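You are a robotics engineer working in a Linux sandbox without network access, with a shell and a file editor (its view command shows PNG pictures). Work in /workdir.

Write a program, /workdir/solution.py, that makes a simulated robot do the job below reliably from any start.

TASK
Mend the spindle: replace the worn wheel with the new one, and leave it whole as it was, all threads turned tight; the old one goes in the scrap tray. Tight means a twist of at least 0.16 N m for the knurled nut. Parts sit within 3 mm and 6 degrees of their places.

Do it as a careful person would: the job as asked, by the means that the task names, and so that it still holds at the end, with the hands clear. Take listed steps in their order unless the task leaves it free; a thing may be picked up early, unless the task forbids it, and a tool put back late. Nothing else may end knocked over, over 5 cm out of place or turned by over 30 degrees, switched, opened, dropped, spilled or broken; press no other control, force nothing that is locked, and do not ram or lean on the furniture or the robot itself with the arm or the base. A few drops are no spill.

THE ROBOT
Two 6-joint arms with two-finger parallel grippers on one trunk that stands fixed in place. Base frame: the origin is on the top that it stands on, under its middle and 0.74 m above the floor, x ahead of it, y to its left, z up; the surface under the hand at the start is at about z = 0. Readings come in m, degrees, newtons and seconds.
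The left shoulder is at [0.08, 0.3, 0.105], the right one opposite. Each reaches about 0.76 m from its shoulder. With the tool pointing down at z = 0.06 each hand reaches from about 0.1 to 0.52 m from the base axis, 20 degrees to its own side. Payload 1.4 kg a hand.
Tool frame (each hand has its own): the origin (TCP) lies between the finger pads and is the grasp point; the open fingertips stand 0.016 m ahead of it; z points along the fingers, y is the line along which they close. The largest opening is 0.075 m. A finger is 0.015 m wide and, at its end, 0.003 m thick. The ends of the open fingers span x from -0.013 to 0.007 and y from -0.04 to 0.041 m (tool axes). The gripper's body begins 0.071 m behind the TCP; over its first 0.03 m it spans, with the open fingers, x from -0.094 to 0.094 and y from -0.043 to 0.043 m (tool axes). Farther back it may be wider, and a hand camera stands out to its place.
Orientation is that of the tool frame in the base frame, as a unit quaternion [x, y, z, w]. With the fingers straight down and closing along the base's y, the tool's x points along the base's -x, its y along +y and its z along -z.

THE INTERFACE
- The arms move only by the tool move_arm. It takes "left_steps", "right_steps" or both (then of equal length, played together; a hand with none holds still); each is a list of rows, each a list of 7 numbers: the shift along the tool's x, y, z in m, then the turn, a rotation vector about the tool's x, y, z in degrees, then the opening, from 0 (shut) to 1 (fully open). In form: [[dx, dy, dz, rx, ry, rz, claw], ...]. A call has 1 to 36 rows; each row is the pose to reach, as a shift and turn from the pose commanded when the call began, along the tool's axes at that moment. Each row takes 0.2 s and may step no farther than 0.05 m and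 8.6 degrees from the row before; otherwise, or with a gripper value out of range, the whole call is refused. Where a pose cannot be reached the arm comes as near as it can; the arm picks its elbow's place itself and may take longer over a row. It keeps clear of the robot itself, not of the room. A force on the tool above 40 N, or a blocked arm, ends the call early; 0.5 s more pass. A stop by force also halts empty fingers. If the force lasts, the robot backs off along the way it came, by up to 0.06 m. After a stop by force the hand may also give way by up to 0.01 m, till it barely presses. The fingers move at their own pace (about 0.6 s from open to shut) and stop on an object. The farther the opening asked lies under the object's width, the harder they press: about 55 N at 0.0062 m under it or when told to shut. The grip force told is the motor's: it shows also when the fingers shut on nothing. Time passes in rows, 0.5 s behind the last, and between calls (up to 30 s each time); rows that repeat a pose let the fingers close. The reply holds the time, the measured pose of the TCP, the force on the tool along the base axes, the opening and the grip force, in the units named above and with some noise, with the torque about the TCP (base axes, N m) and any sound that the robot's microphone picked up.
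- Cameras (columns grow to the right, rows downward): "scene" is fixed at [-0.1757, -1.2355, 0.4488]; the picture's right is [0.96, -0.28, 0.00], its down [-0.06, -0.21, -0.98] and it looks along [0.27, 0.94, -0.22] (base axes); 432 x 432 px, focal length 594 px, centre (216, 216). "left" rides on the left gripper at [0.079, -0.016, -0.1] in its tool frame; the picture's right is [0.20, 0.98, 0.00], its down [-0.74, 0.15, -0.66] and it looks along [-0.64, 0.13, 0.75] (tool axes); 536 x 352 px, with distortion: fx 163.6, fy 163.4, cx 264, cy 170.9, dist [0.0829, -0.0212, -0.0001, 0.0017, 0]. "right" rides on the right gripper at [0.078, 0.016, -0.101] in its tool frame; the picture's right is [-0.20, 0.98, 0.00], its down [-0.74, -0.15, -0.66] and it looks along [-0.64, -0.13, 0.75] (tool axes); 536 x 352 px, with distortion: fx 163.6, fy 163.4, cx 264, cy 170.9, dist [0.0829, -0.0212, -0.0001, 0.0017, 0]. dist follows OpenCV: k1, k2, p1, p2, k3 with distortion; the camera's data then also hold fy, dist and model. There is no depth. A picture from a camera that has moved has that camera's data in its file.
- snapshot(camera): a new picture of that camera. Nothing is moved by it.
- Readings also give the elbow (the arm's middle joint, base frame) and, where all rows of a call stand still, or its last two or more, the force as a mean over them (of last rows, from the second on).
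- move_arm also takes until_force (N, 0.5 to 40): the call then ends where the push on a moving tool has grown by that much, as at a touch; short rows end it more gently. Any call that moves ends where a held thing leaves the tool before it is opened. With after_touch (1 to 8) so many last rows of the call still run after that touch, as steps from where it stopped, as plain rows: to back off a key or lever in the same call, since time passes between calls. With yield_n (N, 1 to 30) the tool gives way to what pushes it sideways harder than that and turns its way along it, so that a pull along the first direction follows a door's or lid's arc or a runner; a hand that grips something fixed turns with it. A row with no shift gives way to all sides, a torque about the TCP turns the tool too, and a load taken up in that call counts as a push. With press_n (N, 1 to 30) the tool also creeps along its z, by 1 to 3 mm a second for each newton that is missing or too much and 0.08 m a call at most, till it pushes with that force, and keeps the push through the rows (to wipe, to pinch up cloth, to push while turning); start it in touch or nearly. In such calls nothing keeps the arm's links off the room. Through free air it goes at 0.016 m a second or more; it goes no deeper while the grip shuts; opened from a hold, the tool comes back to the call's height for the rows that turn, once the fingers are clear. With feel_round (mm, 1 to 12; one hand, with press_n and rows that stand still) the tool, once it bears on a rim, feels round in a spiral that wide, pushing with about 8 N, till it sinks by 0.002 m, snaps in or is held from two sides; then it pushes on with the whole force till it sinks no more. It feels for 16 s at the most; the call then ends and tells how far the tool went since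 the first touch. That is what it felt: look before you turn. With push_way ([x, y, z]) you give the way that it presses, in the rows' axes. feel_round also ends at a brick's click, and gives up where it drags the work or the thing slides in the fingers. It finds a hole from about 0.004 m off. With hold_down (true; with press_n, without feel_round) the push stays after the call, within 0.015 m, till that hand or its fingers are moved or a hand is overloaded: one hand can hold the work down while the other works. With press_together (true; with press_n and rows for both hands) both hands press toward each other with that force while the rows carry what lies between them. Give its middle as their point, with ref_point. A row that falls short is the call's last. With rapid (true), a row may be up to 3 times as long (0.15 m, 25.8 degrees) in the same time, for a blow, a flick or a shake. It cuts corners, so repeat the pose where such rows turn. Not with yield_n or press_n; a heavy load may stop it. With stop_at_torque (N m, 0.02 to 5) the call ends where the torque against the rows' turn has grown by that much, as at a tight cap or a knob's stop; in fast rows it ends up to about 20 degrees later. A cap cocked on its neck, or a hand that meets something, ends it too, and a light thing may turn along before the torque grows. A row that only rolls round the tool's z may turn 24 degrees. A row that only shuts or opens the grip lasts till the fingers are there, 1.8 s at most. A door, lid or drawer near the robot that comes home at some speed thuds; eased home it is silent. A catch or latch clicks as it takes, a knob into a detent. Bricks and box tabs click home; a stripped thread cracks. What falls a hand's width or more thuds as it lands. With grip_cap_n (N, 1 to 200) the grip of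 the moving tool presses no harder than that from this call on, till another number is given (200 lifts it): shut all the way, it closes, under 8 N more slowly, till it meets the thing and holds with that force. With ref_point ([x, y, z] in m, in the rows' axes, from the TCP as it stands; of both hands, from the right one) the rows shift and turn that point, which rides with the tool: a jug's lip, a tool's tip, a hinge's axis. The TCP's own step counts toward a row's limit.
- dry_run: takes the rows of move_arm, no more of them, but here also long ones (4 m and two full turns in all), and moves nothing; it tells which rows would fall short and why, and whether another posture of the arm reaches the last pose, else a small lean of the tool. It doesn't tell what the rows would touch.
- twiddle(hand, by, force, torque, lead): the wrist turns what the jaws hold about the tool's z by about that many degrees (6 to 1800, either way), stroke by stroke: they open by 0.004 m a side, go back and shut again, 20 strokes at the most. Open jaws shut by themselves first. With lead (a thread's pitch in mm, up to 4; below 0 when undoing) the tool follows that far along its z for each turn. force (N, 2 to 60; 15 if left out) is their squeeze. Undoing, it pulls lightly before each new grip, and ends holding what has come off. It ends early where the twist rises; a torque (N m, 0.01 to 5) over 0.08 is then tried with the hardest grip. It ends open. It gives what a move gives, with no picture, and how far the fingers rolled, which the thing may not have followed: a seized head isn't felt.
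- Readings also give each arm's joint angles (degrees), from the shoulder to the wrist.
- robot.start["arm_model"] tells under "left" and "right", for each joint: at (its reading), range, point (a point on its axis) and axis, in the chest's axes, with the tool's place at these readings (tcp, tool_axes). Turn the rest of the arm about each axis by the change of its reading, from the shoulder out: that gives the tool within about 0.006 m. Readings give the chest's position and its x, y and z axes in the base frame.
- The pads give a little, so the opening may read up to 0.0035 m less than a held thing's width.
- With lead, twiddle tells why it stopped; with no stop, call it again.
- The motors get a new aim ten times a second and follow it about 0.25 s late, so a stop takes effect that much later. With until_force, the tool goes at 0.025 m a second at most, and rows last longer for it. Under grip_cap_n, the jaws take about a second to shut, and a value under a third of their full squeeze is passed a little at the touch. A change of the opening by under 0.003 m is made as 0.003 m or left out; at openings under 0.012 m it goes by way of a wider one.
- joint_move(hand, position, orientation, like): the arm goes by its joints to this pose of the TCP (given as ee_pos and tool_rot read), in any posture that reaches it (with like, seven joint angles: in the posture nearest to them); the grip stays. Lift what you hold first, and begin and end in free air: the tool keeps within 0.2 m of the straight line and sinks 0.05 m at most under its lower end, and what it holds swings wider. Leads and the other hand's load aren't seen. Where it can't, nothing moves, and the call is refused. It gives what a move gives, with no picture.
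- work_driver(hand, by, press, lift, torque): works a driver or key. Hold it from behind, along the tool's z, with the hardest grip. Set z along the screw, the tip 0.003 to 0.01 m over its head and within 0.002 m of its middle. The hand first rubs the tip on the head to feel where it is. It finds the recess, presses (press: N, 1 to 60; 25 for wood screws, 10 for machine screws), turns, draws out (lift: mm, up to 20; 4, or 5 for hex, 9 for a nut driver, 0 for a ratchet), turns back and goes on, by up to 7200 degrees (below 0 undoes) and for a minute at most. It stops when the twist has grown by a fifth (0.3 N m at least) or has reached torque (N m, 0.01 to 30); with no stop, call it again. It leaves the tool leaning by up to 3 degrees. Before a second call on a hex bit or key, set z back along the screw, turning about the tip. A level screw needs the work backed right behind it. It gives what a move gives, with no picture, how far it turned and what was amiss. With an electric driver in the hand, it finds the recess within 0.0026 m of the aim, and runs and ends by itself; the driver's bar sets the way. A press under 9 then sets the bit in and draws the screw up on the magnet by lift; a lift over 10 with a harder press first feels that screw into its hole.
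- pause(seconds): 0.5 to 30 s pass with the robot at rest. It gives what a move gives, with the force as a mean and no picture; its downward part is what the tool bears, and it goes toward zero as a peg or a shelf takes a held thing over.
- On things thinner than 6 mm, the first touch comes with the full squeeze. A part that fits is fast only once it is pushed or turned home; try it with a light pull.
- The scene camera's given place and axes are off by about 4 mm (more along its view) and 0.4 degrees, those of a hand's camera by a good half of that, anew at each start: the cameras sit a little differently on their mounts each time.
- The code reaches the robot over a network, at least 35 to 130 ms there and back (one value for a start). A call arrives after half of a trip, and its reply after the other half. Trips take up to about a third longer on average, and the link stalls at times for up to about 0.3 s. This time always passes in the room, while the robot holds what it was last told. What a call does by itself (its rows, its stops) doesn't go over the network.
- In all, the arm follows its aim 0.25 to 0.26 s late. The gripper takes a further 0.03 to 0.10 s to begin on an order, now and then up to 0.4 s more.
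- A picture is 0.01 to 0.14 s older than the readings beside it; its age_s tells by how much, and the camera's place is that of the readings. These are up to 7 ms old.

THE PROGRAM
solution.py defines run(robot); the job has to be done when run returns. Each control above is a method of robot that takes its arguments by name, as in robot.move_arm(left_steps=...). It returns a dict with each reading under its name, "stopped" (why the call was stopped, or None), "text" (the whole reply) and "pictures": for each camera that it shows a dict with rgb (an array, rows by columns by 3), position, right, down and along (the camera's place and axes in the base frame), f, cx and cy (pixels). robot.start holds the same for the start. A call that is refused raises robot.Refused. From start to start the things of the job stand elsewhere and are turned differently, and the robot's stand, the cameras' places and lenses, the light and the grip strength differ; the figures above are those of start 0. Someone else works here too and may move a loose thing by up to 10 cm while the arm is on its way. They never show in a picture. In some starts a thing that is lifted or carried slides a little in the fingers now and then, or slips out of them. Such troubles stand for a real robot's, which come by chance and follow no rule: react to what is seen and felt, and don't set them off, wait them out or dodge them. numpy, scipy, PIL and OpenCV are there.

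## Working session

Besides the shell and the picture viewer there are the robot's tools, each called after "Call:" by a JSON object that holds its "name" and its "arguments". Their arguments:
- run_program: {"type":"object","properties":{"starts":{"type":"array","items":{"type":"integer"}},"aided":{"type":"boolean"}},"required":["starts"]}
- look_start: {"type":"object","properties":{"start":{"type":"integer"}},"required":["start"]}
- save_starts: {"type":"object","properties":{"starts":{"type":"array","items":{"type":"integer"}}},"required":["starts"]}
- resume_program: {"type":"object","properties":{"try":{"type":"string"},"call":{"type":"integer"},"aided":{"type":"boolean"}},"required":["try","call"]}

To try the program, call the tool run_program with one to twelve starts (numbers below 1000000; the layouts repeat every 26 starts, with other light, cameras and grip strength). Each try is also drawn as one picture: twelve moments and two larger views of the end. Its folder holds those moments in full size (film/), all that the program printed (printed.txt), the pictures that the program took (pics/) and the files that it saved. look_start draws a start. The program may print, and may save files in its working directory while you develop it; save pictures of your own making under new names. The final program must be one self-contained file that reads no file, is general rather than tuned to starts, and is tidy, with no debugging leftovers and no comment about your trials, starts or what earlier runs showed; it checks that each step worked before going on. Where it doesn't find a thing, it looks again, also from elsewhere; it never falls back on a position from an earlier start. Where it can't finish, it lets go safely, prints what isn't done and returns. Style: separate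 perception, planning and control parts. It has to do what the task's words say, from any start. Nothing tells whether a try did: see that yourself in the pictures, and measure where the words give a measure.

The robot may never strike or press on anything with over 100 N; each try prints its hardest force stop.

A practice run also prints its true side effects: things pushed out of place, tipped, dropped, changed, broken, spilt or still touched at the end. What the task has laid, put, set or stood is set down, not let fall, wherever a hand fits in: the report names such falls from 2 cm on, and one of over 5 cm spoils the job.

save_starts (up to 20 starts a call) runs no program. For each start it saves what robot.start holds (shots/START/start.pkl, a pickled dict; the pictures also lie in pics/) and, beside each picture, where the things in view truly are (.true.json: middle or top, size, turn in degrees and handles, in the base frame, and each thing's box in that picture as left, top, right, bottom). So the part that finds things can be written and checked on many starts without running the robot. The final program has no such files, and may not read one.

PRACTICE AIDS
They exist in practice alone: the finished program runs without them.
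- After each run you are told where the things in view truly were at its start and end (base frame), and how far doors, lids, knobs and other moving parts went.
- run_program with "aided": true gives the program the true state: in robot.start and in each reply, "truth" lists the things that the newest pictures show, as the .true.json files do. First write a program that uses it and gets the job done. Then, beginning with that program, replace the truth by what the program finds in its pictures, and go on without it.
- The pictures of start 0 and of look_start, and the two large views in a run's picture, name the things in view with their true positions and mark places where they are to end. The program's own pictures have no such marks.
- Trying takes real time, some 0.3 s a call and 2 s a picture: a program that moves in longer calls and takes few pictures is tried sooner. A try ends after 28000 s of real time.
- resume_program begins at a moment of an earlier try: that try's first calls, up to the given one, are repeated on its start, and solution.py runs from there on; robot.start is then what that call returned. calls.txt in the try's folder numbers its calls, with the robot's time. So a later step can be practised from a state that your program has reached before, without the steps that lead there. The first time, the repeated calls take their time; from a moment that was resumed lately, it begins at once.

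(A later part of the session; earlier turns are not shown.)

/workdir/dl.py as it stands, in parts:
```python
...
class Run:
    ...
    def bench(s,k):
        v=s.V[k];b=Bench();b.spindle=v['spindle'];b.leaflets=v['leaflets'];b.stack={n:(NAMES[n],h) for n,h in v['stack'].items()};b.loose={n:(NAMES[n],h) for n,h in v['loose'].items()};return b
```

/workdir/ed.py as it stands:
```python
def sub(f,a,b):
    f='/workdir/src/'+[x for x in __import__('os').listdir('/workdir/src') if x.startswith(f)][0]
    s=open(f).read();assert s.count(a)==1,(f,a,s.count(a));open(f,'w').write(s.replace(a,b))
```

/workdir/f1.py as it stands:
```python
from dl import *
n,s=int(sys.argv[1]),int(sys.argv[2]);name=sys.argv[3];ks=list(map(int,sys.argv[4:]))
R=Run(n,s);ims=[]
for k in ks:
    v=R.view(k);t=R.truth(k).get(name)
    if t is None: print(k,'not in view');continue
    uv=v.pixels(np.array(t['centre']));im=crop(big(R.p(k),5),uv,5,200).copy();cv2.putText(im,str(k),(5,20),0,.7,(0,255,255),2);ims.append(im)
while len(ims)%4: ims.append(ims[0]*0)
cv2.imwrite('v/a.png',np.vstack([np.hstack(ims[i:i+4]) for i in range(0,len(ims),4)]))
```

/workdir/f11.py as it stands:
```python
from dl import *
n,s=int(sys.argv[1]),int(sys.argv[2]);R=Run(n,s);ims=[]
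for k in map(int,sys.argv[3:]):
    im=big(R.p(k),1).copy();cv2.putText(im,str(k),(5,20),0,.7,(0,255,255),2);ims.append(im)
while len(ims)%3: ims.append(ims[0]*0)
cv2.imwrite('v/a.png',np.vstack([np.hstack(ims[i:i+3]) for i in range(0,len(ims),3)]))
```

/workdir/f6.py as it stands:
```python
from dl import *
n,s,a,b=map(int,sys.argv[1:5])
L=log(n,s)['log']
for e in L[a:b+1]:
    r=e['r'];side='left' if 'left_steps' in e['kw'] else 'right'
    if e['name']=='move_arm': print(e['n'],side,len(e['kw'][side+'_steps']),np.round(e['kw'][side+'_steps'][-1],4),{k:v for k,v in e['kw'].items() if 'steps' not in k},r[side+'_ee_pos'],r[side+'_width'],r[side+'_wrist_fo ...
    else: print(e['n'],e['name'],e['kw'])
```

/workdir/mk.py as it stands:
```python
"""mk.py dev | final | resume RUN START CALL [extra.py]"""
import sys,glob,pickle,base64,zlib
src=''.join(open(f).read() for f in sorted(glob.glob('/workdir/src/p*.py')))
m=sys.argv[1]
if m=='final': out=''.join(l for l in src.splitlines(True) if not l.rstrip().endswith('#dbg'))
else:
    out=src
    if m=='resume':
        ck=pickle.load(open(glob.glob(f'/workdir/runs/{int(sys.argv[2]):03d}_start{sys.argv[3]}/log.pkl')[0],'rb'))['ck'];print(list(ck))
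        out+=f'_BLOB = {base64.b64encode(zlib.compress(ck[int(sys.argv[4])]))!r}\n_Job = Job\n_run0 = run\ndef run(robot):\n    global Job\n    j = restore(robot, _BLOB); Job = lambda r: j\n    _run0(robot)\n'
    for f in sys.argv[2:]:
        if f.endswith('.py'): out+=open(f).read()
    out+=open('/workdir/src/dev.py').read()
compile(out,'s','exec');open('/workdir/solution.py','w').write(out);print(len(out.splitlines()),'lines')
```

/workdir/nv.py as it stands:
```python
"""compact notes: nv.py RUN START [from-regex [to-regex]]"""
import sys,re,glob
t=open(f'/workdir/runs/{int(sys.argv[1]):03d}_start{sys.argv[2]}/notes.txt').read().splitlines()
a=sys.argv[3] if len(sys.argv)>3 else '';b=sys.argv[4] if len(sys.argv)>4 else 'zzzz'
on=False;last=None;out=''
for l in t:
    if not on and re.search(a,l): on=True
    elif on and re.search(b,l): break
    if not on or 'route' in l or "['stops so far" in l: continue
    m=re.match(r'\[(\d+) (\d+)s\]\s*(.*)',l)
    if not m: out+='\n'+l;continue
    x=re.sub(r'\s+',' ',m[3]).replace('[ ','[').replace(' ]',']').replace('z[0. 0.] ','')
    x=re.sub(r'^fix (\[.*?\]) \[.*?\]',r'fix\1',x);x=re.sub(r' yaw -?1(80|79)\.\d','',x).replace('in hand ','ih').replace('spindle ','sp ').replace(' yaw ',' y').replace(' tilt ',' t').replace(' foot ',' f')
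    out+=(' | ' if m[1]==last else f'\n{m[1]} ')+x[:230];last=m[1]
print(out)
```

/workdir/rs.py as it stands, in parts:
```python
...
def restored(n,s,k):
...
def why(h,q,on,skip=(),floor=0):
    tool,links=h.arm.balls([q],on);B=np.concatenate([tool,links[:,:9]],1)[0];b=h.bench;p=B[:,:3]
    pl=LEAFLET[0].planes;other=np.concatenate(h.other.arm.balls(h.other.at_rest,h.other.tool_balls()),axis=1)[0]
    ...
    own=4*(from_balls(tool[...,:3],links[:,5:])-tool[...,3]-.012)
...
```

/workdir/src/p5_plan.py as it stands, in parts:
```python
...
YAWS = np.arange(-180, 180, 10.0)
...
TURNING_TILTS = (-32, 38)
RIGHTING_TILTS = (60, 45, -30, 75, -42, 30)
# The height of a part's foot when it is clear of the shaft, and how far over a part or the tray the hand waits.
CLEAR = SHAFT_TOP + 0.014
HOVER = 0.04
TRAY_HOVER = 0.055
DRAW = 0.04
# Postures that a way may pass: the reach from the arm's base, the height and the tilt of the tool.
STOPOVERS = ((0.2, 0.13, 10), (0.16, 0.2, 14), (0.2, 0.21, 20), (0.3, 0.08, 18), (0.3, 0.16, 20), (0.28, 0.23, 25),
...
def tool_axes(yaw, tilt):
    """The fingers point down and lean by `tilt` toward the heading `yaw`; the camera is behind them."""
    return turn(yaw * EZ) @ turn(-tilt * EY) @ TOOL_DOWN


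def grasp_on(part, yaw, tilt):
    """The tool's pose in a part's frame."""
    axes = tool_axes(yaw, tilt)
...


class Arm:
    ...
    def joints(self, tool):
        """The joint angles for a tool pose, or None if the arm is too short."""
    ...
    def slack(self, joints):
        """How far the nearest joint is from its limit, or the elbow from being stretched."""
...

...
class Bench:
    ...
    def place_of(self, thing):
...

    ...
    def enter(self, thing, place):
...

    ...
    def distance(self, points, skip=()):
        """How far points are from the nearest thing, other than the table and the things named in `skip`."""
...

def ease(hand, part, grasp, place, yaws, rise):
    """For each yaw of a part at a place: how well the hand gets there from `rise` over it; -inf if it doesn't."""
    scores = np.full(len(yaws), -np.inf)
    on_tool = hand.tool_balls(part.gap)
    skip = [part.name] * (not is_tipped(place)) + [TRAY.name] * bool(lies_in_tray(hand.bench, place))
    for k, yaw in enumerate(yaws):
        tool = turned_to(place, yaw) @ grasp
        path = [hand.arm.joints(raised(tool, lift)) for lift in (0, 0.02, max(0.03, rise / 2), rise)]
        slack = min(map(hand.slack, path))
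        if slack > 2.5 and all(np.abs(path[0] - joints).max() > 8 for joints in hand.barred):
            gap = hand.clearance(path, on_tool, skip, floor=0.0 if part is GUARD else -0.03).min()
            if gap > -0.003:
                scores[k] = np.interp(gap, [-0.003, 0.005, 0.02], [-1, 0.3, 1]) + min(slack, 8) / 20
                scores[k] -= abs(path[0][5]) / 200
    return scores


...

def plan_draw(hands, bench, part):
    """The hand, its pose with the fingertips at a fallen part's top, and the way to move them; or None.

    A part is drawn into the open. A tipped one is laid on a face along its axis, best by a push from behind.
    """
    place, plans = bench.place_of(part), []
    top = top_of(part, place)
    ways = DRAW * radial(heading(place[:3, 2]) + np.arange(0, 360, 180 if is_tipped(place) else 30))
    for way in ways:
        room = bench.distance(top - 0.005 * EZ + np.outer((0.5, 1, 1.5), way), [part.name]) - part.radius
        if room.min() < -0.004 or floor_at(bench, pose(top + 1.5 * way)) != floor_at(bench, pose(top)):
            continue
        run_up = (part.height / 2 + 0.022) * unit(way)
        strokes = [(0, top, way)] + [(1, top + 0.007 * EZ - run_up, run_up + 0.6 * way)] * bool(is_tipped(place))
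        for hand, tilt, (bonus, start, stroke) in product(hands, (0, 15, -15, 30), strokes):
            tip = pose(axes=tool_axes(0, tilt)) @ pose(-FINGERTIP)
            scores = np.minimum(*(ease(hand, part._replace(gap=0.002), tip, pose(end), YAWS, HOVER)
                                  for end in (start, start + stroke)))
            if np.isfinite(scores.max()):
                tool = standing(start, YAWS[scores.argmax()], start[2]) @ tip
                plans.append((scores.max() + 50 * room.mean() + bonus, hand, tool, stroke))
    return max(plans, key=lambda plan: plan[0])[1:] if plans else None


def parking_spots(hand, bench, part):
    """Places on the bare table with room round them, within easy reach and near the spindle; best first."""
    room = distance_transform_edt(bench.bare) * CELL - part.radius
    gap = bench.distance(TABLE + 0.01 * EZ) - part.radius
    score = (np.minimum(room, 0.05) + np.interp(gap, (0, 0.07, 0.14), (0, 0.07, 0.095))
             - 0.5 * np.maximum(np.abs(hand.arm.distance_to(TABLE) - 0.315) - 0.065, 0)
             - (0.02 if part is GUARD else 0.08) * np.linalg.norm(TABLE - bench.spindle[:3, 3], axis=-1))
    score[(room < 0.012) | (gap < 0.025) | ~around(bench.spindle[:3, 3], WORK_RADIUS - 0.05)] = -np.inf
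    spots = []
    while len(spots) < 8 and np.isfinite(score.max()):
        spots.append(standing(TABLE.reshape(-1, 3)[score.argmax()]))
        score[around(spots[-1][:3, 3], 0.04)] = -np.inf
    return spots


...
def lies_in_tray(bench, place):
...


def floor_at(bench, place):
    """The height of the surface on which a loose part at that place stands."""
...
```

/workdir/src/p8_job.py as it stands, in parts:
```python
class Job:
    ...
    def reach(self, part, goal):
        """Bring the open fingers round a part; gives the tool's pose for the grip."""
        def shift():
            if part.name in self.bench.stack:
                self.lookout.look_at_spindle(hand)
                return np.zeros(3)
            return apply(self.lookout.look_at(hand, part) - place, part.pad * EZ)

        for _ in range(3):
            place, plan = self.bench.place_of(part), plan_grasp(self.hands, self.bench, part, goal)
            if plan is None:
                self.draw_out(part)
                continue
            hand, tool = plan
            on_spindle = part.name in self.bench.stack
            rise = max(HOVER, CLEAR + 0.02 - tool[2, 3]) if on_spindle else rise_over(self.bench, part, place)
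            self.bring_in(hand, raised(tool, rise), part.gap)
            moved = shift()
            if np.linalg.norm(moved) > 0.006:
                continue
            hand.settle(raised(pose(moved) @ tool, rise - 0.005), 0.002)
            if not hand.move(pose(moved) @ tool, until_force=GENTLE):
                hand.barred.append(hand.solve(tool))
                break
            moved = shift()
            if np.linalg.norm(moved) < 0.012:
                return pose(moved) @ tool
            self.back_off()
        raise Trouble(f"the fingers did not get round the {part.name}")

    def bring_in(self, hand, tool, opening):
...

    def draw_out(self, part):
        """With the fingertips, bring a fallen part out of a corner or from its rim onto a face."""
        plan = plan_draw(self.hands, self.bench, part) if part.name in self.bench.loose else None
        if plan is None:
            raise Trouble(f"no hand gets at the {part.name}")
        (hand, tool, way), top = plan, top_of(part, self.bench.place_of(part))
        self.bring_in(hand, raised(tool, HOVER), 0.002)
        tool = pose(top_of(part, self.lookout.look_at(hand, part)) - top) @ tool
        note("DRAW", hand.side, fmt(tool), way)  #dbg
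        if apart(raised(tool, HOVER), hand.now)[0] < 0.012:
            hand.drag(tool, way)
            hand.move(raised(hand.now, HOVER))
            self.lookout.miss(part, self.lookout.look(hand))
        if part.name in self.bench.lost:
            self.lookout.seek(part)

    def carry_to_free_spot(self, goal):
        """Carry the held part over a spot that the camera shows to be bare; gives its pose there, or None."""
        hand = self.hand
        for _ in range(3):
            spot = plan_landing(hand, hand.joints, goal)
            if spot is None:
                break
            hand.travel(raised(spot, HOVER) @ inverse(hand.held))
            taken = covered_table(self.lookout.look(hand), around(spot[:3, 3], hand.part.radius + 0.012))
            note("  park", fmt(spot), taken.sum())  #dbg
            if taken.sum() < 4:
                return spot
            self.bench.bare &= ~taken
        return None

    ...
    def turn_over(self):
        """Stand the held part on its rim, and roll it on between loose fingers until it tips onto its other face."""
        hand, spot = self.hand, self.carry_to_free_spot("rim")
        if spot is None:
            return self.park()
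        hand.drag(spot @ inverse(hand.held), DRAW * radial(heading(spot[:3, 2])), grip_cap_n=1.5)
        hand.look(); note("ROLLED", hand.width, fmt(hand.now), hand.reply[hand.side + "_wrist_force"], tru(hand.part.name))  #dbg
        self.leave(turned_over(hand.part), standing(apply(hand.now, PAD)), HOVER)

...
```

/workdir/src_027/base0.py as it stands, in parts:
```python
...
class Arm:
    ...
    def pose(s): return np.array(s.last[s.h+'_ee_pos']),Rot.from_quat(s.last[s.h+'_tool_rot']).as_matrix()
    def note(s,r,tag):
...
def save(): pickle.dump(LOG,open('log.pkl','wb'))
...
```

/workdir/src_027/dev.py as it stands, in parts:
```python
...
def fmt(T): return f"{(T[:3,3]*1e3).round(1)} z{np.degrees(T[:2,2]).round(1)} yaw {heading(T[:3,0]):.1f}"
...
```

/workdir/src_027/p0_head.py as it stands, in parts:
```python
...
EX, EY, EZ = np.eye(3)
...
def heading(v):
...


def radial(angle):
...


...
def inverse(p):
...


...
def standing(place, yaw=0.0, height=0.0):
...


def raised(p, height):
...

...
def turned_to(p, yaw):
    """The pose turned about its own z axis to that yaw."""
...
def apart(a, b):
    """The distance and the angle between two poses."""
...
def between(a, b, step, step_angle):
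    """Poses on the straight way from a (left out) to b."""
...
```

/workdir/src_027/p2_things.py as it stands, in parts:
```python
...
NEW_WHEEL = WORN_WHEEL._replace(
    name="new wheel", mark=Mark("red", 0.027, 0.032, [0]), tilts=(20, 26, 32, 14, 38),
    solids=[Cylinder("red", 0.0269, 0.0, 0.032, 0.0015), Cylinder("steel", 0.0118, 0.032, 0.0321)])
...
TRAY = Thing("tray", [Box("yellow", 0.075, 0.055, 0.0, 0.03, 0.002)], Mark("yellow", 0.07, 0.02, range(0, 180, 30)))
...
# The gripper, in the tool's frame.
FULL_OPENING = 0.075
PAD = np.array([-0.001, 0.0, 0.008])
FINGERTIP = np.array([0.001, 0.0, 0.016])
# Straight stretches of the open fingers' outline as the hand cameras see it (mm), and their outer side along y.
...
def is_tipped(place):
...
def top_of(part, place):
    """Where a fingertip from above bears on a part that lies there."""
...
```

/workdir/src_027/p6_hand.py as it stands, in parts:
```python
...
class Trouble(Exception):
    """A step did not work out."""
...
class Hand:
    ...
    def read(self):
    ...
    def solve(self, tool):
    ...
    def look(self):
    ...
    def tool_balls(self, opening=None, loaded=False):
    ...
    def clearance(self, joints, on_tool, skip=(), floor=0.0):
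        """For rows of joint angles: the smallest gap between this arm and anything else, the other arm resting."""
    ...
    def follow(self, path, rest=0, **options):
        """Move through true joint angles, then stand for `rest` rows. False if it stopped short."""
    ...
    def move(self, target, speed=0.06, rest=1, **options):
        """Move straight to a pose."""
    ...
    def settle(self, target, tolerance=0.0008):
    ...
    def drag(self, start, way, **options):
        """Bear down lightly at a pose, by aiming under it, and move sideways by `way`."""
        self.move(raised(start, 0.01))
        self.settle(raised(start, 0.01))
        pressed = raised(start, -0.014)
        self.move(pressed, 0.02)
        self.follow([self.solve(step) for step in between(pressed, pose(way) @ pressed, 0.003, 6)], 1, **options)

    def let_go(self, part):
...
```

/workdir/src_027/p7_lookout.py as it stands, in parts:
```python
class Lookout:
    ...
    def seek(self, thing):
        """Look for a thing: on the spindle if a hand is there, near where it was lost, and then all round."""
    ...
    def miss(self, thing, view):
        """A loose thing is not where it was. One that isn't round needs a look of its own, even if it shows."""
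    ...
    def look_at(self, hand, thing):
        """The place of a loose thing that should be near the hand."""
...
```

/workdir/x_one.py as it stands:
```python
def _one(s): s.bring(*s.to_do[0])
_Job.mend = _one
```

```bash
cd /workdir && cat > q2.py <<'E'
from rs import *
j=restored(29,83,-1);b=j.bench;p=NEW_WHEEL;place=b.place_of(p);print(fmt(place),[h.arm.base for h in j.hands])
for h in j.hands:
    for t in (20,26,32,38,42,50,60,0,-20,-30):
        g=grasp_on(p,0,t);s=ease(h,p,g,place,YAWS,HOVER)
        best=None
        for y in YAWS:
            q=h.arm.joints(turned_to(place,y)@g)
            if q is None or h.slack(q)<0: continue
            c=h.clearance([q],h.tool_balls(p.gap),[p.name],-.03)[0]
            if best is None or c>best[0]: best=(round(c,4),y,why(h,q,h.tool_balls(p.gap),[p.name],-.03))
        print(h.side,t,s.max().round(2),YAWS[s.argmax()],best)
E
OMP_NUM_THREADS=1 python3 q2.py
```

```text
[ 140.8 -290.6    1.4] z[0. 0.] yaw -0.0 [array([0.0639, 0.2997, 0.1091]), array([ 0.0615, -0.3002,  0.1047])]
left 20 -inf -180.0 None
left 26 -inf -180.0 None
left 32 -inf -180.0 (np.float64(-0.0486), np.float64(-110.0), ({'trunk': (83, 32), 'leaf': (125, 9), 'all': (-17, 10), 'other': (-48, 16), 'floor': (40, 1)}, 578, 1.6))
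left 38 -inf -180.0 (np.float64(-0.0369), np.float64(-120.0), ({'trunk': (100, 32), 'leaf': (112, 23), 'all': (-7, 16), 'other': (-36, 16), 'floor': (40, 0)}, 613, 5.0))
left 42 -inf -180.0 (np.float64(-0.0229), np.float64(-130.0), ({'trunk': (104, 32), 'leaf': (88, 23), 'all': (-2, 16), 'other': (-22, 16), 'floor': (40, 1)}, 601, 4.0))
left 50 -inf -180.0 (np.float64(-0.0001), np.float64(-140.0), ({'trunk': (111, 33), 'leaf': (62, 23), 'all': (8, 23), 'other': (0, 16), 'floor': (33, 23)}, 588, 2.9))
left 60 -0.48 -140.0 (np.float64(0.0001), np.float64(-140.0), ({'trunk': (128, 33), 'leaf': (52, 23), 'all': (0, 23), 'other': (18, 10), 'floor': (9, 23)}, 655, 7.6))
left 0 -inf -180.0 None
left -20 -inf -180.0 None
left -30 -inf -180.0 None
right 20 -inf -180.0 (np.float64(-0.1054), np.float64(-20.0), ({'trunk': (168, 23), 'leaf': (141, 17), 'all': (-8, 24), 'other': (452, 27), 'floor': (40, 1)}, -105, 17.9))
right 26 -inf -180.0 (np.float64(-0.1286), np.float64(40.0), ({'trunk': (185, 32), 'leaf': (140, 0), 'all': (-17, 13), 'other': (430, 31), 'floor': (40, 1)}, -128, 17.1))
right 32 -inf -180.0 (np.float64(-0.1458), np.float64(50.0), ({'trunk': (111, 32), 'leaf': (136, 0), 'all': (-31, 13), 'other': (355, 32), 'floor': (40, 0)}, -145, 12.7))
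right 38 -inf -180.0 (np.float64(-0.158), np.float64(-40.0), ({'trunk': (128, 23), 'leaf': (139, 1), 'all': (-39, 12), 'other': (383, 26), 'floor': (40, 1)}, -158, 6.1))
right 42 -inf -180.0 None
right 50 -inf -180.0 None
right 60 -inf -180.0 None
right 0 -inf -180.0 (np.float64(-0.0618), np.float64(-30.0), ({'trunk': (183, 23), 'leaf': (103, 17), 'all': (-2, 23), 'other': (443, 32), 'floor': (40, 1)}, -61, 23.7))
right -20 -inf -180.0 (np.float64(-0.0336), np.float64(-50.0), ({'trunk': (218, 23), 'leaf': (81, 17), 'all': (5, 0), 'other': (432, 32), 'floor': (41, 0)}, -33, 25.1))
right -30 -inf -180.0 (np.float64(-0.0162), np.float64(-50.0), ({'trunk': (241, 23), 'leaf': (69, 17), 'all': (5, 0), 'other': (460, 32), 'floor': (42, 1)}, -16, 23.6))
```

```bash
cd /workdir && python3 f11.py 29 83 196 200 && ls runs/029_start83/film
```

```text
00_0s.png
01_17s.png
02_55s.png
03_74s.png
04_94s.png
05_125s.png
06_154s.png
07_195s.png
08_232s.png
09_277s.png
10_350s.png
11_423s.png
```

View /workdir/v/a.png

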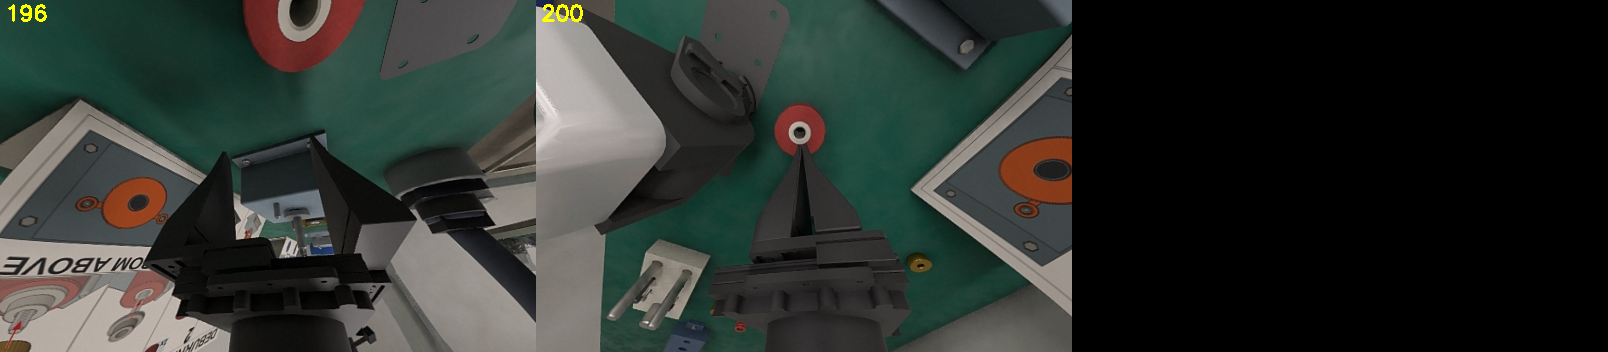

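```bash
cd /workdir && cat x_dry.py; python3 -c "
from PIL import Image
a=Image.open('runs/029_start83/film/11_423s.png');print(a.size);a.resize((a.width*2,a.height*2),Image.LANCZOS).save('v/b.png')"
```

```text
def run(robot):
    j = Job(robot); g = np.random.default_rng(0); out = []
    for h in j.hands: h.move(pose(h.now[:3, 3] * [1, 1, 0] + [-0.02, 0, 0.22], tool_axes(h.joints[0], 25)), 0.15)
    for h in j.hands: h.rest()
    for h in j.hands[:1]:
      for az in (-90, -60, 0, 60, 90):
        h.travel(h.arm.posture(az, 0.2, 0.25, 25))
        for tilt, dy, z in ((40, 0, .02), (30, 0, .02), (20, 0, .02), (10, 0, .02), (30, 0, .06), (30, 50, .02), (30, -50, .02), (-20, 90, .02)):
            rs = np.arange(0.26 if az != -90 else .235, 0.10, -0.005)[:34]
            P = [pose((h.told.base + r * radial(az)) * [1, 1, 0] + z * EZ, tool_axes(az + dy, tilt)) for r in rs]
            rows = [[*w[:3, 3].tolist(), *turn_of(w).tolist(), 0.6] for w in (inverse(h.aim) @ p for p in P)]
            r = robot.dry_run(**{h.side + "_steps": rows}); out.append((az, tilt, dy, z, rs, P, r["text"]))
    import pickle; pickle.dump(out, open("dry.pkl", "wb"))
(640, 400)
```

View /workdir/v/b.png

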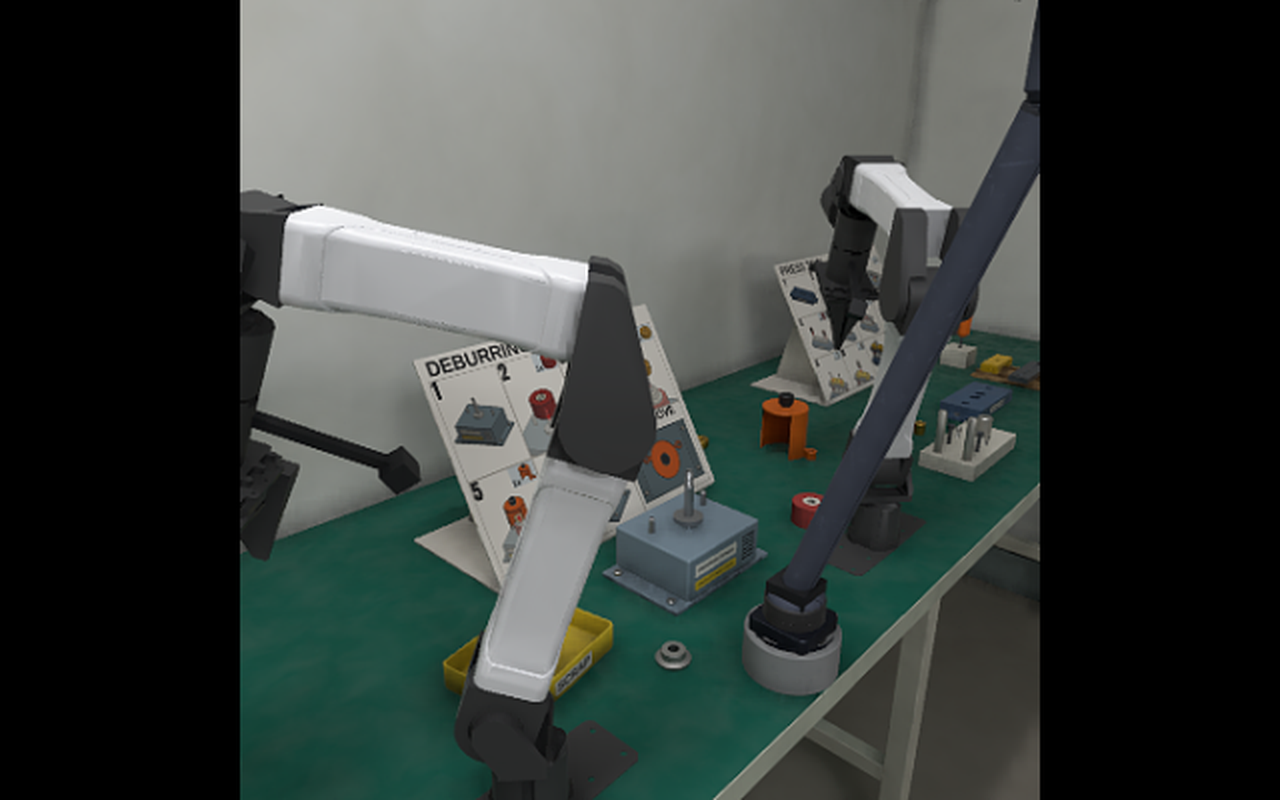

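```bash
cd /workdir && cat x_drag.py; cat > q3.py <<'E'
from rs import *
j=restored(29,83,-1);b=j.bench;p=NAMES[sys.argv[1]]
base=j.hands[1].arm.base
Y=YAWS[::2]
def ok(h,place,tilts): return any(np.isfinite(ease(h,p,grasp_on(p,0,t),place,Y,HOVER).max()) for t in tilts)
for az in range(-90,121,30):
    row=[]
    for r in np.arange(0.07,0.17,0.01):
        place=standing(base+r*radial(az));b.enter(p,place)
        loc=abs(place[:2,3]-base[:2])
        if np.linalg.norm(np.maximum(loc-[.038,.1],0))<p.radius: row.append('#');continue
        L,R=j.hands
        row.append('o' if ok(R,place,(20,0,-20,-30)) else 'l' if ok(L,place,(32,42)) else '3' if ok(R,place,(-37,)) else '5' if ok(L,place,(50,)) else '4' if ok(R,place,(-45,)) else '.')
    print(f'{az:4d}',' '.join(row),flush=True)
E
export OMP_NUM_THREADS=1; python3 q3.py "new wheel" > o1 & python3 q3.py nut > o2; wait; cat o1 o2
```

```text
_m = _Job.mend
def _one(s):
    s.bring(*s.to_do.pop(0)); s.bring(*s.to_do.pop(0))
    for p in (NUT, FLANGE, NEW_WHEEL):
        note("TEST", p.name)
        try: s.draw_out(p)
        except Trouble as t: note("TR", t)
    _m(s)
_Job.mend = _one
 -90 # # # # # # o o o o
 -60 # # # # # # o o o o
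 -30 # . . o o o o o o o
   0 . . . o o o o o o o
  30 # . 3 o o o o o o o
  60 # # # # # # o o 4 .
  90 # # # # # # o o o o
 120 # # # # # # o o o o
 -90 # # # # # o o o o o
 -60 # # # # o o o o o o
 -30 . . . o o o o o o o
   0 . . . 4 o o o o o o
  30 . . . . 5 o o o o o
  60 # # # # o o o o o o
  90 # # # # # o o o o o
 120 # # # # # o o o o o
```

```bash
cd /workdir && cat > e.py <<'E'
from ed import sub
import re
s=open('src/p5_plan.py').read()
a=s.index('def plan_draw');b=s.index('def parking_spots')
s=s[:a]+'''def plan_shove(hands, bench, part):
    """The hand, the pose and the stroke with which the shut fingertips shove a part that lies awkwardly; or None.

    It goes into the open or, if it is tipped, along its axis onto a face. The fingers push from behind; where they
    don't fit in there, they bear on its top.
    """
    place, plans = bench.place_of(part), []
    top, tipped, yaws = top_of(part, place), is_tipped(place), YAWS[::2]
    behind, under = (part.height / 2 + 0.022, 0.007) if tipped else (part.radius + 0.02, part.height / 2)
    for ahead in radial(heading(place[:3, 2]) + np.arange(0, 360, 180 if tipped else 30)):
        track = top - 0.005 * EZ + np.outer((0.02, 0.04, 0.06), ahead)
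        room = bench.distance(track, [part.name]) - part.radius
        if room.min() < -0.004 or floor_at(bench, pose(track[-1])) != floor_at(bench, pose(top)):
            continue
        strokes = ((True, top - under * EZ - behind * ahead, behind + 0.024), (False, top - 0.007 * EZ, 0.06))
        for hand, tilt, (pushing, start, length) in product(hands, SHOVING_TILTS, strokes):
            tip = pose(axes=tool_axes(0, tilt)) @ pose(-FINGERTIP)
            scores = np.min([ease(hand, part._replace(gap=SHUT), tip, pose(start + way * ahead), yaws, HOVER,
                                  spare=pushing and way == 0) for way in (0, length / 2, length)], axis=0)
            if np.isfinite(scores.max()):
                tool = standing(start, yaws[scores.argmax()], start[2]) @ tip
                plans.append((scores.max() + 50 * room.mean() + 2 * pushing, hand, tool, length * ahead))
    return max(plans, key=lambda plan: plan[0])[1:] if plans else None


'''+s[b:]
open('src/p5_plan.py','w').write(s)
sub('p5','''def ease(hand, part, grasp, place, yaws, rise):
    """For each yaw of a part at a place: how well the hand gets there from `rise` over it; -inf if it doesn't."""
''','''def ease(hand, part, grasp, place, yaws, rise, spare=False):
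    """For each yaw of a part at a place: how well the hand gets there from `rise` over it; -inf if it doesn't.

    The part itself is in the way only if it is tipped or to be spared.
    """
''')
sub('p5','''    skip = [part.name] * (not is_tipped(place)) + [TRAY.name] * bool(lies_in_tray(hand.bench, place))
''','''    skip = [] if spare or is_tipped(place) else [part.name]
    skip += [TRAY.name] if lies_in_tray(hand.bench, place) else []
''')
sub('p5','''RIGHTING_TILTS = (60, 45, -30, 75, -42, 30)
''','''RIGHTING_TILTS = (60, 45, -30, 75, -42, 30)
SHOVING_TILTS = (-32, -15, 0, 18, 38)
''')
sub('p5','''DRAW = 0.04
''','')
sub('p2','''FULL_OPENING = 0.075
''','''FULL_OPENING = 0.075
SHUT = 0.002
''')
sub('p6','''        """Bear down lightly at a pose, by aiming under it, and move sideways by `way`."""
        self.move(raised(start, 0.01))
        self.settle(raised(start, 0.01))
        pressed = raised(start, -0.014)
        self.move(pressed, 0.02)
        self.follow([self.solve(step) for step in between(pressed, pose(way) @ pressed, 0.003, 6)], 1, **options)
''','''        """Go down to a pose, or bear lightly on what lies over it, and move sideways by `way`."""
        self.move(raised(start, 0.024))
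        self.settle(raised(start, 0.024))
        self.move(start, 0.02)
        self.follow([self.solve(step) for step in between(start, pose(way) @ start, 0.003, 6)], 1, **options)
''')
s=open('src/p8_job.py').read()
a=s.index('    def draw_out');b=s.index('    def carry_to_free_spot')
s=s[:a]+'''    def shove(self, part):
        """With the fingertips, bring a part out of a corner or from its rim onto a face."""
        plan = plan_shove(self.hands, self.bench, part) if part.name in self.bench.loose else None
        if plan is None:
            self.bench.lost[part.name] = self.bench.place_of(part)[:3, 3]
            raise Trouble(f"no hand gets at the {part.name}")
        (hand, tool, way), top = plan, top_of(part, self.bench.place_of(part))
        self.bring_in(hand, raised(tool, TRAY_HOVER), SHUT)
        tool = pose(top_of(part, self.lookout.look_at(hand, part)) - top) @ tool
        note("SHOVE", hand.side, fmt(tool), way)  #dbg
        if apart(raised(tool, TRAY_HOVER), hand.now)[0] < 0.012:
            hand.drag(tool, way)
            hand.move(raised(hand.now, TRAY_HOVER))
            self.lookout.miss(part, self.lookout.look(hand))
        if part.name in self.bench.lost:
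            self.lookout.seek(part)

'''+s[b:]
open('src/p8_job.py','w').write(s)
sub('p8','self.draw_out(part)','self.shove(part)')
sub('p8','''hand.drag(spot @ inverse(hand.held), DRAW * radial(heading(spot[:3, 2])), grip_cap_n=1.5)''','''hand.drag(raised(spot, -0.014) @ inverse(hand.held), 0.04 * radial(heading(spot[:3, 2])), grip_cap_n=1.5)''')
sub('p5','yaws, HOVER,\n                                  spare','yaws, TRAY_HOVER,\n                                  spare')
E
python3 e.py; grep -n "DRAW\|draw" src/p*.py; cat > q4.py <<'E'
from rs import *
j=restored(29,83,-1);b=j.bench;p=NAMES[sys.argv[1]]
base=j.hands[1].arm.base
for az,r in ((7,.08),(0,.07),(30,.085),(-30,.085),(60,.16)):
    place=standing(base+r*radial(az));b.enter(p,place);t=time.time()
    pl=plan_shove(j.hands,b,p)
    print(az,r,fmt(place),pl and (pl[0].side,fmt(pl[1]),pl[2]),round(time.time()-t),flush=True)
E
export OMP_NUM_THREADS=1; python3 q4.py "new wheel" > o1 & python3 q4.py nut > o2; wait; cat o1 o2
```

```text
src/p8_job.py:329:    def withdraw(self):
src/p8_job.py:337:                print(f"While withdrawing: {trouble}.")
src/p8_job.py:348:    job.withdraw()
7 0.08 [ 140.9 -290.5    0. ] z[0. 0.] yaw 0.0 ('right', '[ 145.5 -298.5   38. ] z[-15.2  26.3] yaw 120.0', array([0.052, 0.03 , 0.   ])) 6
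0 0.07 [ 131.5 -300.2    0. ] z[0. 0.] yaw 0.0 None 6
30 0.085 [ 135.1 -257.7    0. ] z[0. 0.] yaw 0.0 ('right', '[ 142.2 -263.7   38. ] z[-23.3  19.5] yaw 140.0', array([0.06, 0.  , 0.  ])) 6
-30 0.085 [ 135.1 -342.7    0. ] z[0. 0.] yaw 0.0 ('right', '[ 136.7 -351.9   38. ] z[-5.3 29.9] yaw 100.0', array([0.06, 0.  , 0.  ])) 6
60 0.16 [ 141.5 -161.6    0. ] z[0. 0.] yaw 0.0 ('right', '[ 193.1 -169.7   29. ] z[-15.2  26.3] yaw 120.0', array([-0.071,  0.   ,  0.   ])) 4
7 0.08 [ 140.9 -290.5    0. ] z[0. 0.] yaw 0.0 None 0
0 0.07 [ 131.5 -300.2    0. ] z[0. 0.] yaw 0.0 None 0
30 0.085 [ 135.1 -257.7    0. ] z[0. 0.] yaw 0.0 None 3
-30 0.085 [ 135.1 -342.7    0. ] z[0. 0.] yaw 0.0 ('right', '[ 133.5 -351.9   19. ] z[ 5.3 29.9] yaw 80.0', array([ 0.03 , -0.052,  0.   ])) 4
60 0.16 [ 141.5 -161.6    0. ] z[0. 0.] yaw 0.0 ('right', '[ 180.7 -186.1   19.5] z[-23.3  19.5] yaw 140.0', array([-0.0528,  0.0305,  0.    ])) 4
```

```bash
cd /workdir && python3 mk.py resume 29 83 194 x_one.py
```

```text
[24, 46, 154, 173, 194, 207]
2128 lines
```

Call:
{"name": "resume_program", "arguments": {"try": "029_start83", "call": 194, "aided": true}}

```text
start 83: the program ran to its end; ended at 459 s after 61 calls; force stops 0; side effects: none; picture: runs/030_start83/film.png
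truly, at the start (base frame, m): new wheel middle [0.192, -0.216, 0.016], turned 87.0 degrees; wheel flange middle [0.2, -0.07, 0.113], turned -90.0 degrees; wheel guard middle [0.2, -0.07, 0.117], turned -90.0 degrees; knurled nut middle [0.2, -0.07, 0.127], turned -90.0 degrees; worn wheel middle [0.2, -0.07, 0.09], turned -90.0 degrees; leaflet middle [0.415, -0.074, 0.133], turned -89.0 degrees; scrap tray middle [0.193, 0.19, 0.015], turned -79.0 degrees; guide pillar middle [0.099, -0.595, 0.053], turned -90.0 degrees; die spring middle [0.245, -0.665, 0.015], turned -90.0 degrees; die bush middle [0.18, -0.65, 0.011], turned -90.0 degrees; guide pillar middle [0.051, -0.595, 0.053], turned -90.0 degrees; punch middle [0.099, -0.64, 0.034], turned -90.0 degrees; tumbler lid middle [0.22, 0.665, 0.011], turned -90.0 degrees; punch middle [0.051, -0.64, 0.034], turned -90.0 degrees
truly, at the end (base frame, m): new wheel middle [0.2, -0.07, 0.09], turned -132.0 degrees; wheel flange middle [0.093, 0.08, 0.007], turned -50.0 degrees; wheel guard middle [0.317, -0.469, 0.053], turned 171.0 degrees; knurled nut middle [0.437, -0.387, 0.007], turned -127.0 degrees; guide pillar middle [0.099, -0.595, 0.053], turned -90.0 degrees; guide pillar middle [0.051, -0.595, 0.053], turned -90.0 degrees; punch middle [0.099, -0.64, 0.034], turned -90.0 degrees; die bush middle [0.18, -0.65, 0.011], turned -90.0 degrees; tumbler lid middle [0.22, 0.665, 0.011], turned -90.0 degrees; die spring middle [0.245, -0.665, 0.015], turned -90.0 degrees; punch middle [0.051, -0.64, 0.034], turned -90.0 degrees; scrap tray middle [0.193, 0.19, 0.015], turned -79.0 degrees; white tool block middle [0.075, -0.67, 0.013], turned -90.0 degrees; leaflet middle [0.415, -0.074, 0.133], turned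 -89.0 degrees
Trouble: the fingers did not get round the new wheel.
The new wheel is on, the nut is tight, the guard is back and the worn wheel lies in the scrap tray.
```

```bash
cd /workdir && python3 nv.py 30 83 | cut -c1-260 | head -40; python3 f6.py 30 83 3 24 | cut -c1-220
```

```text
0 STEP new wheel spindle
2 find new wheel [('[145.8 -290.9 2.5] y0.0', 1.0, 100, '')] T[0.149, -0.284] f0.0 y87 t0 | look at new wheel [199.1 -205.3 10.3] y-0.0 [(0.08, 13)] T[0.149, -0.284] f0.0 y87 t0 | find new wheel [('[145.8 -290.9 2.5] y0.0', 1.0, 100, '')] T[0.149, -0.284] f0.0
4 look at new wheel [140.8 -290.5 1.4] y0.0 [(1.0, 90)] T[0.149, -0.284] f0.0 y87 t0 | SHOVE right [145.5 -298.5 39.5] z[-15.2 26.3] y120.0 [0.052 0.03 0.]
12 find new wheel [('[192.7 -262.6 27.] z[-52.6 -22.6] y-64.6', 1.0, 56, '')] T[0.186, -0.263] f-0.011 y113 t90 | find new wheel [('[192.7 -262.6 27.] z[-52.6 -22.6] y-64.6', 1.0, 56, '')] T[0.186, -0.263] f-0.011 y113 t90
14 look at new wheel [176.3 -271.3 -0.6] y-64.6 [(0.19, 22)] T[0.186, -0.263] f-0.011 y113 t90 | find new wheel [('[191.7 -263.1 27.2] z[-52.7 -22.5] y55.0', 0.97, 66, '')] T[0.186, -0.263] f-0.011 y113 t90 | SHOVE right [146. -287.7 62.7] z[-11.4 9.5] y140.0 
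22 find new wheel [('[219.7 -251.2 0.6] y-0.0', 1.0, 120, '')] T[0.227, -0.245] f0.0 y148 t180 | find new wheel [('[219.7 -251.2 0.6] y-0.0', 1.0, 120, '')] T[0.227, -0.245] f0.0 y148 t180 | TROUBLE the fingers did not get round the new wheel | STEP new wheel 
24 look at new wheel [223. -251.9 0.9] y-0.0 [(1.0, 162)] T[0.227, -0.245] f0.0 y148 t180
27 look at new wheel [223.3 -251.7 0.8] y-0.0 [(0.96, 180)] T[0.227, -0.245] f0.0 y148 t180
33 ih[(0.99, 141)] | took right 0.0524 [4.9 -0.3 22.9] z[-20.5 0.4] T[0.226, -0.246] f0.038 y149 t180
35 ih[(1.0, 142)] | sp 1.0 116 | fix[0.4 -1.5 -0.2] load [-1.1 -4. 153.4] z[-0.9 1.2] y60.4 held [4.9 -0.4 23.] z[-20.9 0.6] T[0.199, -0.073] f0.152 y-132 t178
37 ih[(0.99, 140)] | sp 1.0 118 | fix[-0.1 0.2 -0.3] load [-1.9 -2.4 145.7] z[-0.7 1.1] y60.7 held [4.9 -0.4 22.9] z[-21. 0.7] T[0.198, -0.072] f0.144 y-132 t179
39 ih[(0.97, 138)] | sp 1.0 118 | fix[-0.8 0.5 0.2] load [-2.3 0.3 145.8] z[-0.9 0.7] y61.2 held [5. -0.5 22.9] z[-21. 0.7] T[0.198, -0.069] f0.144 y-132 t179
41 ih[(0.99, 141)] | sp 1.0 114 | fix[-0.1 0.3 0.1] load [-0.3 -0.2 141.6] z[-0.9 0.7] y61.4 held [5. -0.5 22.9] z[-21. 0.8] T[0.2, -0.069] f0.14 y-131 t179
43 ih[(0.99, 140)] | sp 1.0 117 | fix[0.1 -0.4 -0.1] load [-0.2 -0.7 138.5] z[-0.8 0.9] y61.0 held [5. -0.4 22.9] z[-21. 0.8] T[0.2, -0.07] f0.137 y-132 t179
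45 ih[(0.99, 141)] | sp 1.0 114 | fix[-0.3 0.2 0.] load [-0.4 -0.9 138.2] z[-0.6 0.8] y61.1 held [5. -0.4 22.9] z[-21. 0.8] T[0.2, -0.07] f0.137 y-132 t179
49 in 0.1223 [-1.7 -1.7 120.] z[-0.3 0.8] y61.1 [-0.5, 1.5, 1.2]
50 in 0.111 [-1. -0.9 111.3] z[-0.7 0.6] y61.1 [-0.1, 0.8, 0.4]
51 in 0.1023 [-1. -0.6 101.4] z[-0.6 0.6] y61.1 [0.2, 0.5, -0.1]
52 in 0.0924 [-0.9 -0.9 92.3] z[-0.7 0.6] y61.1 [1.1, 0.1, -0.7]
53 in 0.0833 [-0.6 -0.6 84.2] z[-0.8 0.5] y61.1 [-0.3, 1.3, 0.0]
54 in 0.0752 [-0.9 -0.7 75.7] z[-0.9 0.5] y61.1 [0.1, 0.1, -0.5]
55 in 0.069 [-0.9 -0.8 75.1] z[-0.9 0.5] y61.1 [-0.4, 0.5, 5.8]
56 ih[(0.8, 114)] | sp 0.85 161 | fix[1.3 -0.4 -0.6] load [0.2 -1.4 74.6] z[-0.8 0.4] y61.3 held [5.2 -0.4 22.6] z[-21.2 0.8] T[0.2, -0.07] f0.074 y-132 t179
60 sp 0.98 120 | fix[-0.5 -0.8 0.4] | on sp new wheel 1.0 137 [-0.1 -0.7 74.1] z[0.2 -0.3] y-0.0 T[0.2, -0.07] f0.074 y-132 t180
61 real 102
3 right 25 [  0.0649   0.0139  -0.0601 -10.3223  17.6517 143.7683   0.0267] {} [0.1627, -0.2957, 0.0941] 0.0015 [0.3, -0.2, 0.0] [-35.0, -8.1, 0.0, 131.7, 82.8, 73.4, 20.5] None
4 snapshot {'camera': 'right'}
5 right 4 [-0.0146 -0.0065  0.0284  0.0073 -0.0615  0.0131  0.0267] {} [0.1584, -0.2943, 0.0639] 0.0015 [-0.2, 0.1, 0.5] [-35.6, -6.1, 0.0, 137.4, 75.0, 73.4, 20.2] None
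6 right 3 [ 0.0009 -0.0015  0.0017  0.0019 -0.0148  0.0032  0.0267] {} [0.1567, -0.2933, 0.0625] 0.0015 [-0.1, -0.2, 0.4] [-35.7, -5.9, 0.0, 137.9, 74.9, 73.5, 20.1] None
7 right 2 [-0.     -0.0003 -0.0002  0.0009 -0.0073  0.0016  0.0267] {} [0.1566, -0.2938, 0.0625] 0.0015 [0.1, -0.4, 0.5] [-36.0, -5.9, 0.0, 137.9, 74.9, 73.5, 20.0] None
8 right 2 [ 0.0002  0.0001 -0.     -0.0005  0.0037 -0.0008  0.0267] {} [0.1566, -0.2938, 0.0625] 0.0015 [0.4, 0.2, 0.0] [-36.0, -5.9, 0.0, 137.9, 74.8, 73.5, 20.0] None
9 right 7 [-0.0136 -0.      0.0189 -0.0024  0.0184 -0.004   0.0267] {} [0.1589, -0.2932, 0.0501] 0.0013 [1.6, -2.3, 8.5] [-35.6, -3.1, 0.0, 139.3, 71.5, 73.0, 20.2] None
10 right 21 [ 0.0029  0.0597  0.0034  0.0063  1.1889 -0.2238  0.0267] {} [0.2086, -0.2593, 0.044] 0.0015 [-0.4, 0.3, 0.2] [-21.0, 2.7, 0.0, 135.0, 65.3, 65.6, 33.9] None
11 right 6 [ 0.0317  0.0071 -0.0471 -0.9738  0.0903 -0.6511  0.0267] {} [0.2097, -0.2582, 0.0978] 0.0015 [-1.1, -0.6, -0.8] [-20.4, -3.2, 0.0, 126.9, 78.9, 65.5, 34.0] None
12 snapshot {'camera': 'right'}
13 right 7 [  0.0203  -0.0541  -0.0149   9.2164 -16.0468 -18.7145   0.0267] {} [0.1579, -0.2786, 0.1168] 0.0015 [1.3, -1.4, 0.3] [-15.4, -22.6, 0.0, 128.3, 84.7, 79.8, 23.7] None
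14 snapshot {'camera': 'right'}
15 right 4 [-0.0074 -0.0034  0.0293  0.0023 -0.0219  0.0017  0.0267] {} [0.1553, -0.2793, 0.0883] 0.0015 [0.0, 0.2, 1.2] [-15.7, -22.3, 0.0, 134.6, 78.2, 79.9, 22.6] None
16 right 3 [ 0.001  -0.0004  0.0016 -0.0011  0.0103 -0.0008  0.0267] {} [0.1545, -0.2786, 0.0855] 0.0015 [0.0, 0.3, -0.5] [-15.6, -22.3, 0.0, 135.4, 77.7, 79.9, 22.8] None
17 right 2 [ 0.0005 -0.0001 -0.001   0.0002 -0.0017  0.0001  0.0267] {} [0.1545, -0.2787, 0.0856] 0.0015 [0.1, 0.2, 0.1] [-15.7, -22.3, 0.0, 135.4, 77.7, 79.9, 22.8] None
18 right 2 [ 0.0004 -0.     -0.0007 -0.0001  0.0005 -0.      0.0267] {} [0.1539, -0.2787, 0.0857] 0.0015 [0.0, 0.6, 0.0] [-15.6, -22.4, 0.0, 135.4, 77.8, 79.9, 22.9] None
19 right 7 [-0.0081 -0.0014  0.0231  0.001  -0.0091  0.0007  0.0267] {} [0.1566, -0.2795, 0.0634] 0.0015 [-0.9, 0.6, 0.2] [-15.7, -20.8, 0.0, 139.5, 71.7, 79.9, 22.8] None
20 right 22 [-0.0247  0.0555 -0.004  -0.0099  0.8808 -0.063   0.0267] {} [0.209, -0.2543, 0.0643] 0.0015 [-0.1, 0.2, -0.5] [-4.9, -8.9, 0.0, 131.0, 67.4, 78.1, 33.4] None
21 right 6 [ 0.0138  0.0029 -0.0527  0.2149 -0.7949 -0.9381  0.0267] {} [0.2093, -0.2546, 0.1177] 0.0015 [-0.3, 0.1, -0.5] [-4.9, -11.6, 0.0, 120.6, 80.2, 78.1, 33.1] None
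22 snapshot {'camera': 'right'}
23 right 9 [ -0.0088   0.0146   0.0541  -0.6143 -31.703  -21.1472   0.9333] {} [0.2176, -0.2366, 0.0674] 0.0697 [1.0, 0.5, 0.2] [21.7, -33.0, 0.0, 140.8, 54.3, 99.2, 39.0] None
24 snapshot {'camera': 'right'}
```

```bash
cd /workdir && python3 f1.py 30 83 "new wheel" 2 4 22 24 27 33 14 60 && cp v/a.png v/b.png; grep -n "STEP new" -A12 runs/029_start82/notes.txt | cut -c1-60
```

```text
106:[199 368s] STEP new wheel spindle
107-[199 368s]   route right 3 0.025 [0.028 0.019] [ 21. -10
108-[199 368s]   route right 3 0.025 [0.027 0.015] [ 55.  -7
109-[199 368s]   route right 3 0.025 [0.028 0.019] [ 21. -10
110-[201 374s]   look at new wheel [ 266.9 -202.7   -0.5] z[
111-[204 378s]   look at new wheel [ 267.2 -201.6   -1. ] z[
112-[208 383s]     in hand [(0.96, 134)]
113-[208 383s]   took right 0.0523 [ 4.3 -0.1 24.1] z[-19.7 
114-[208 383s]   route right 3 0.025 [0.028 0.015] [ 55.  -8
115-[208 383s]   route right 3 0.025 [0.028 0.019] [ 55.  -8
116-[210 388s]     in hand [(0.96, 133)]
117-[210 388s]     spindle 1.0 118
118-[210 388s]   fix [ 0.1 -1.6 -0.4] [ 0.2 -0.4 -0.2] load 
```

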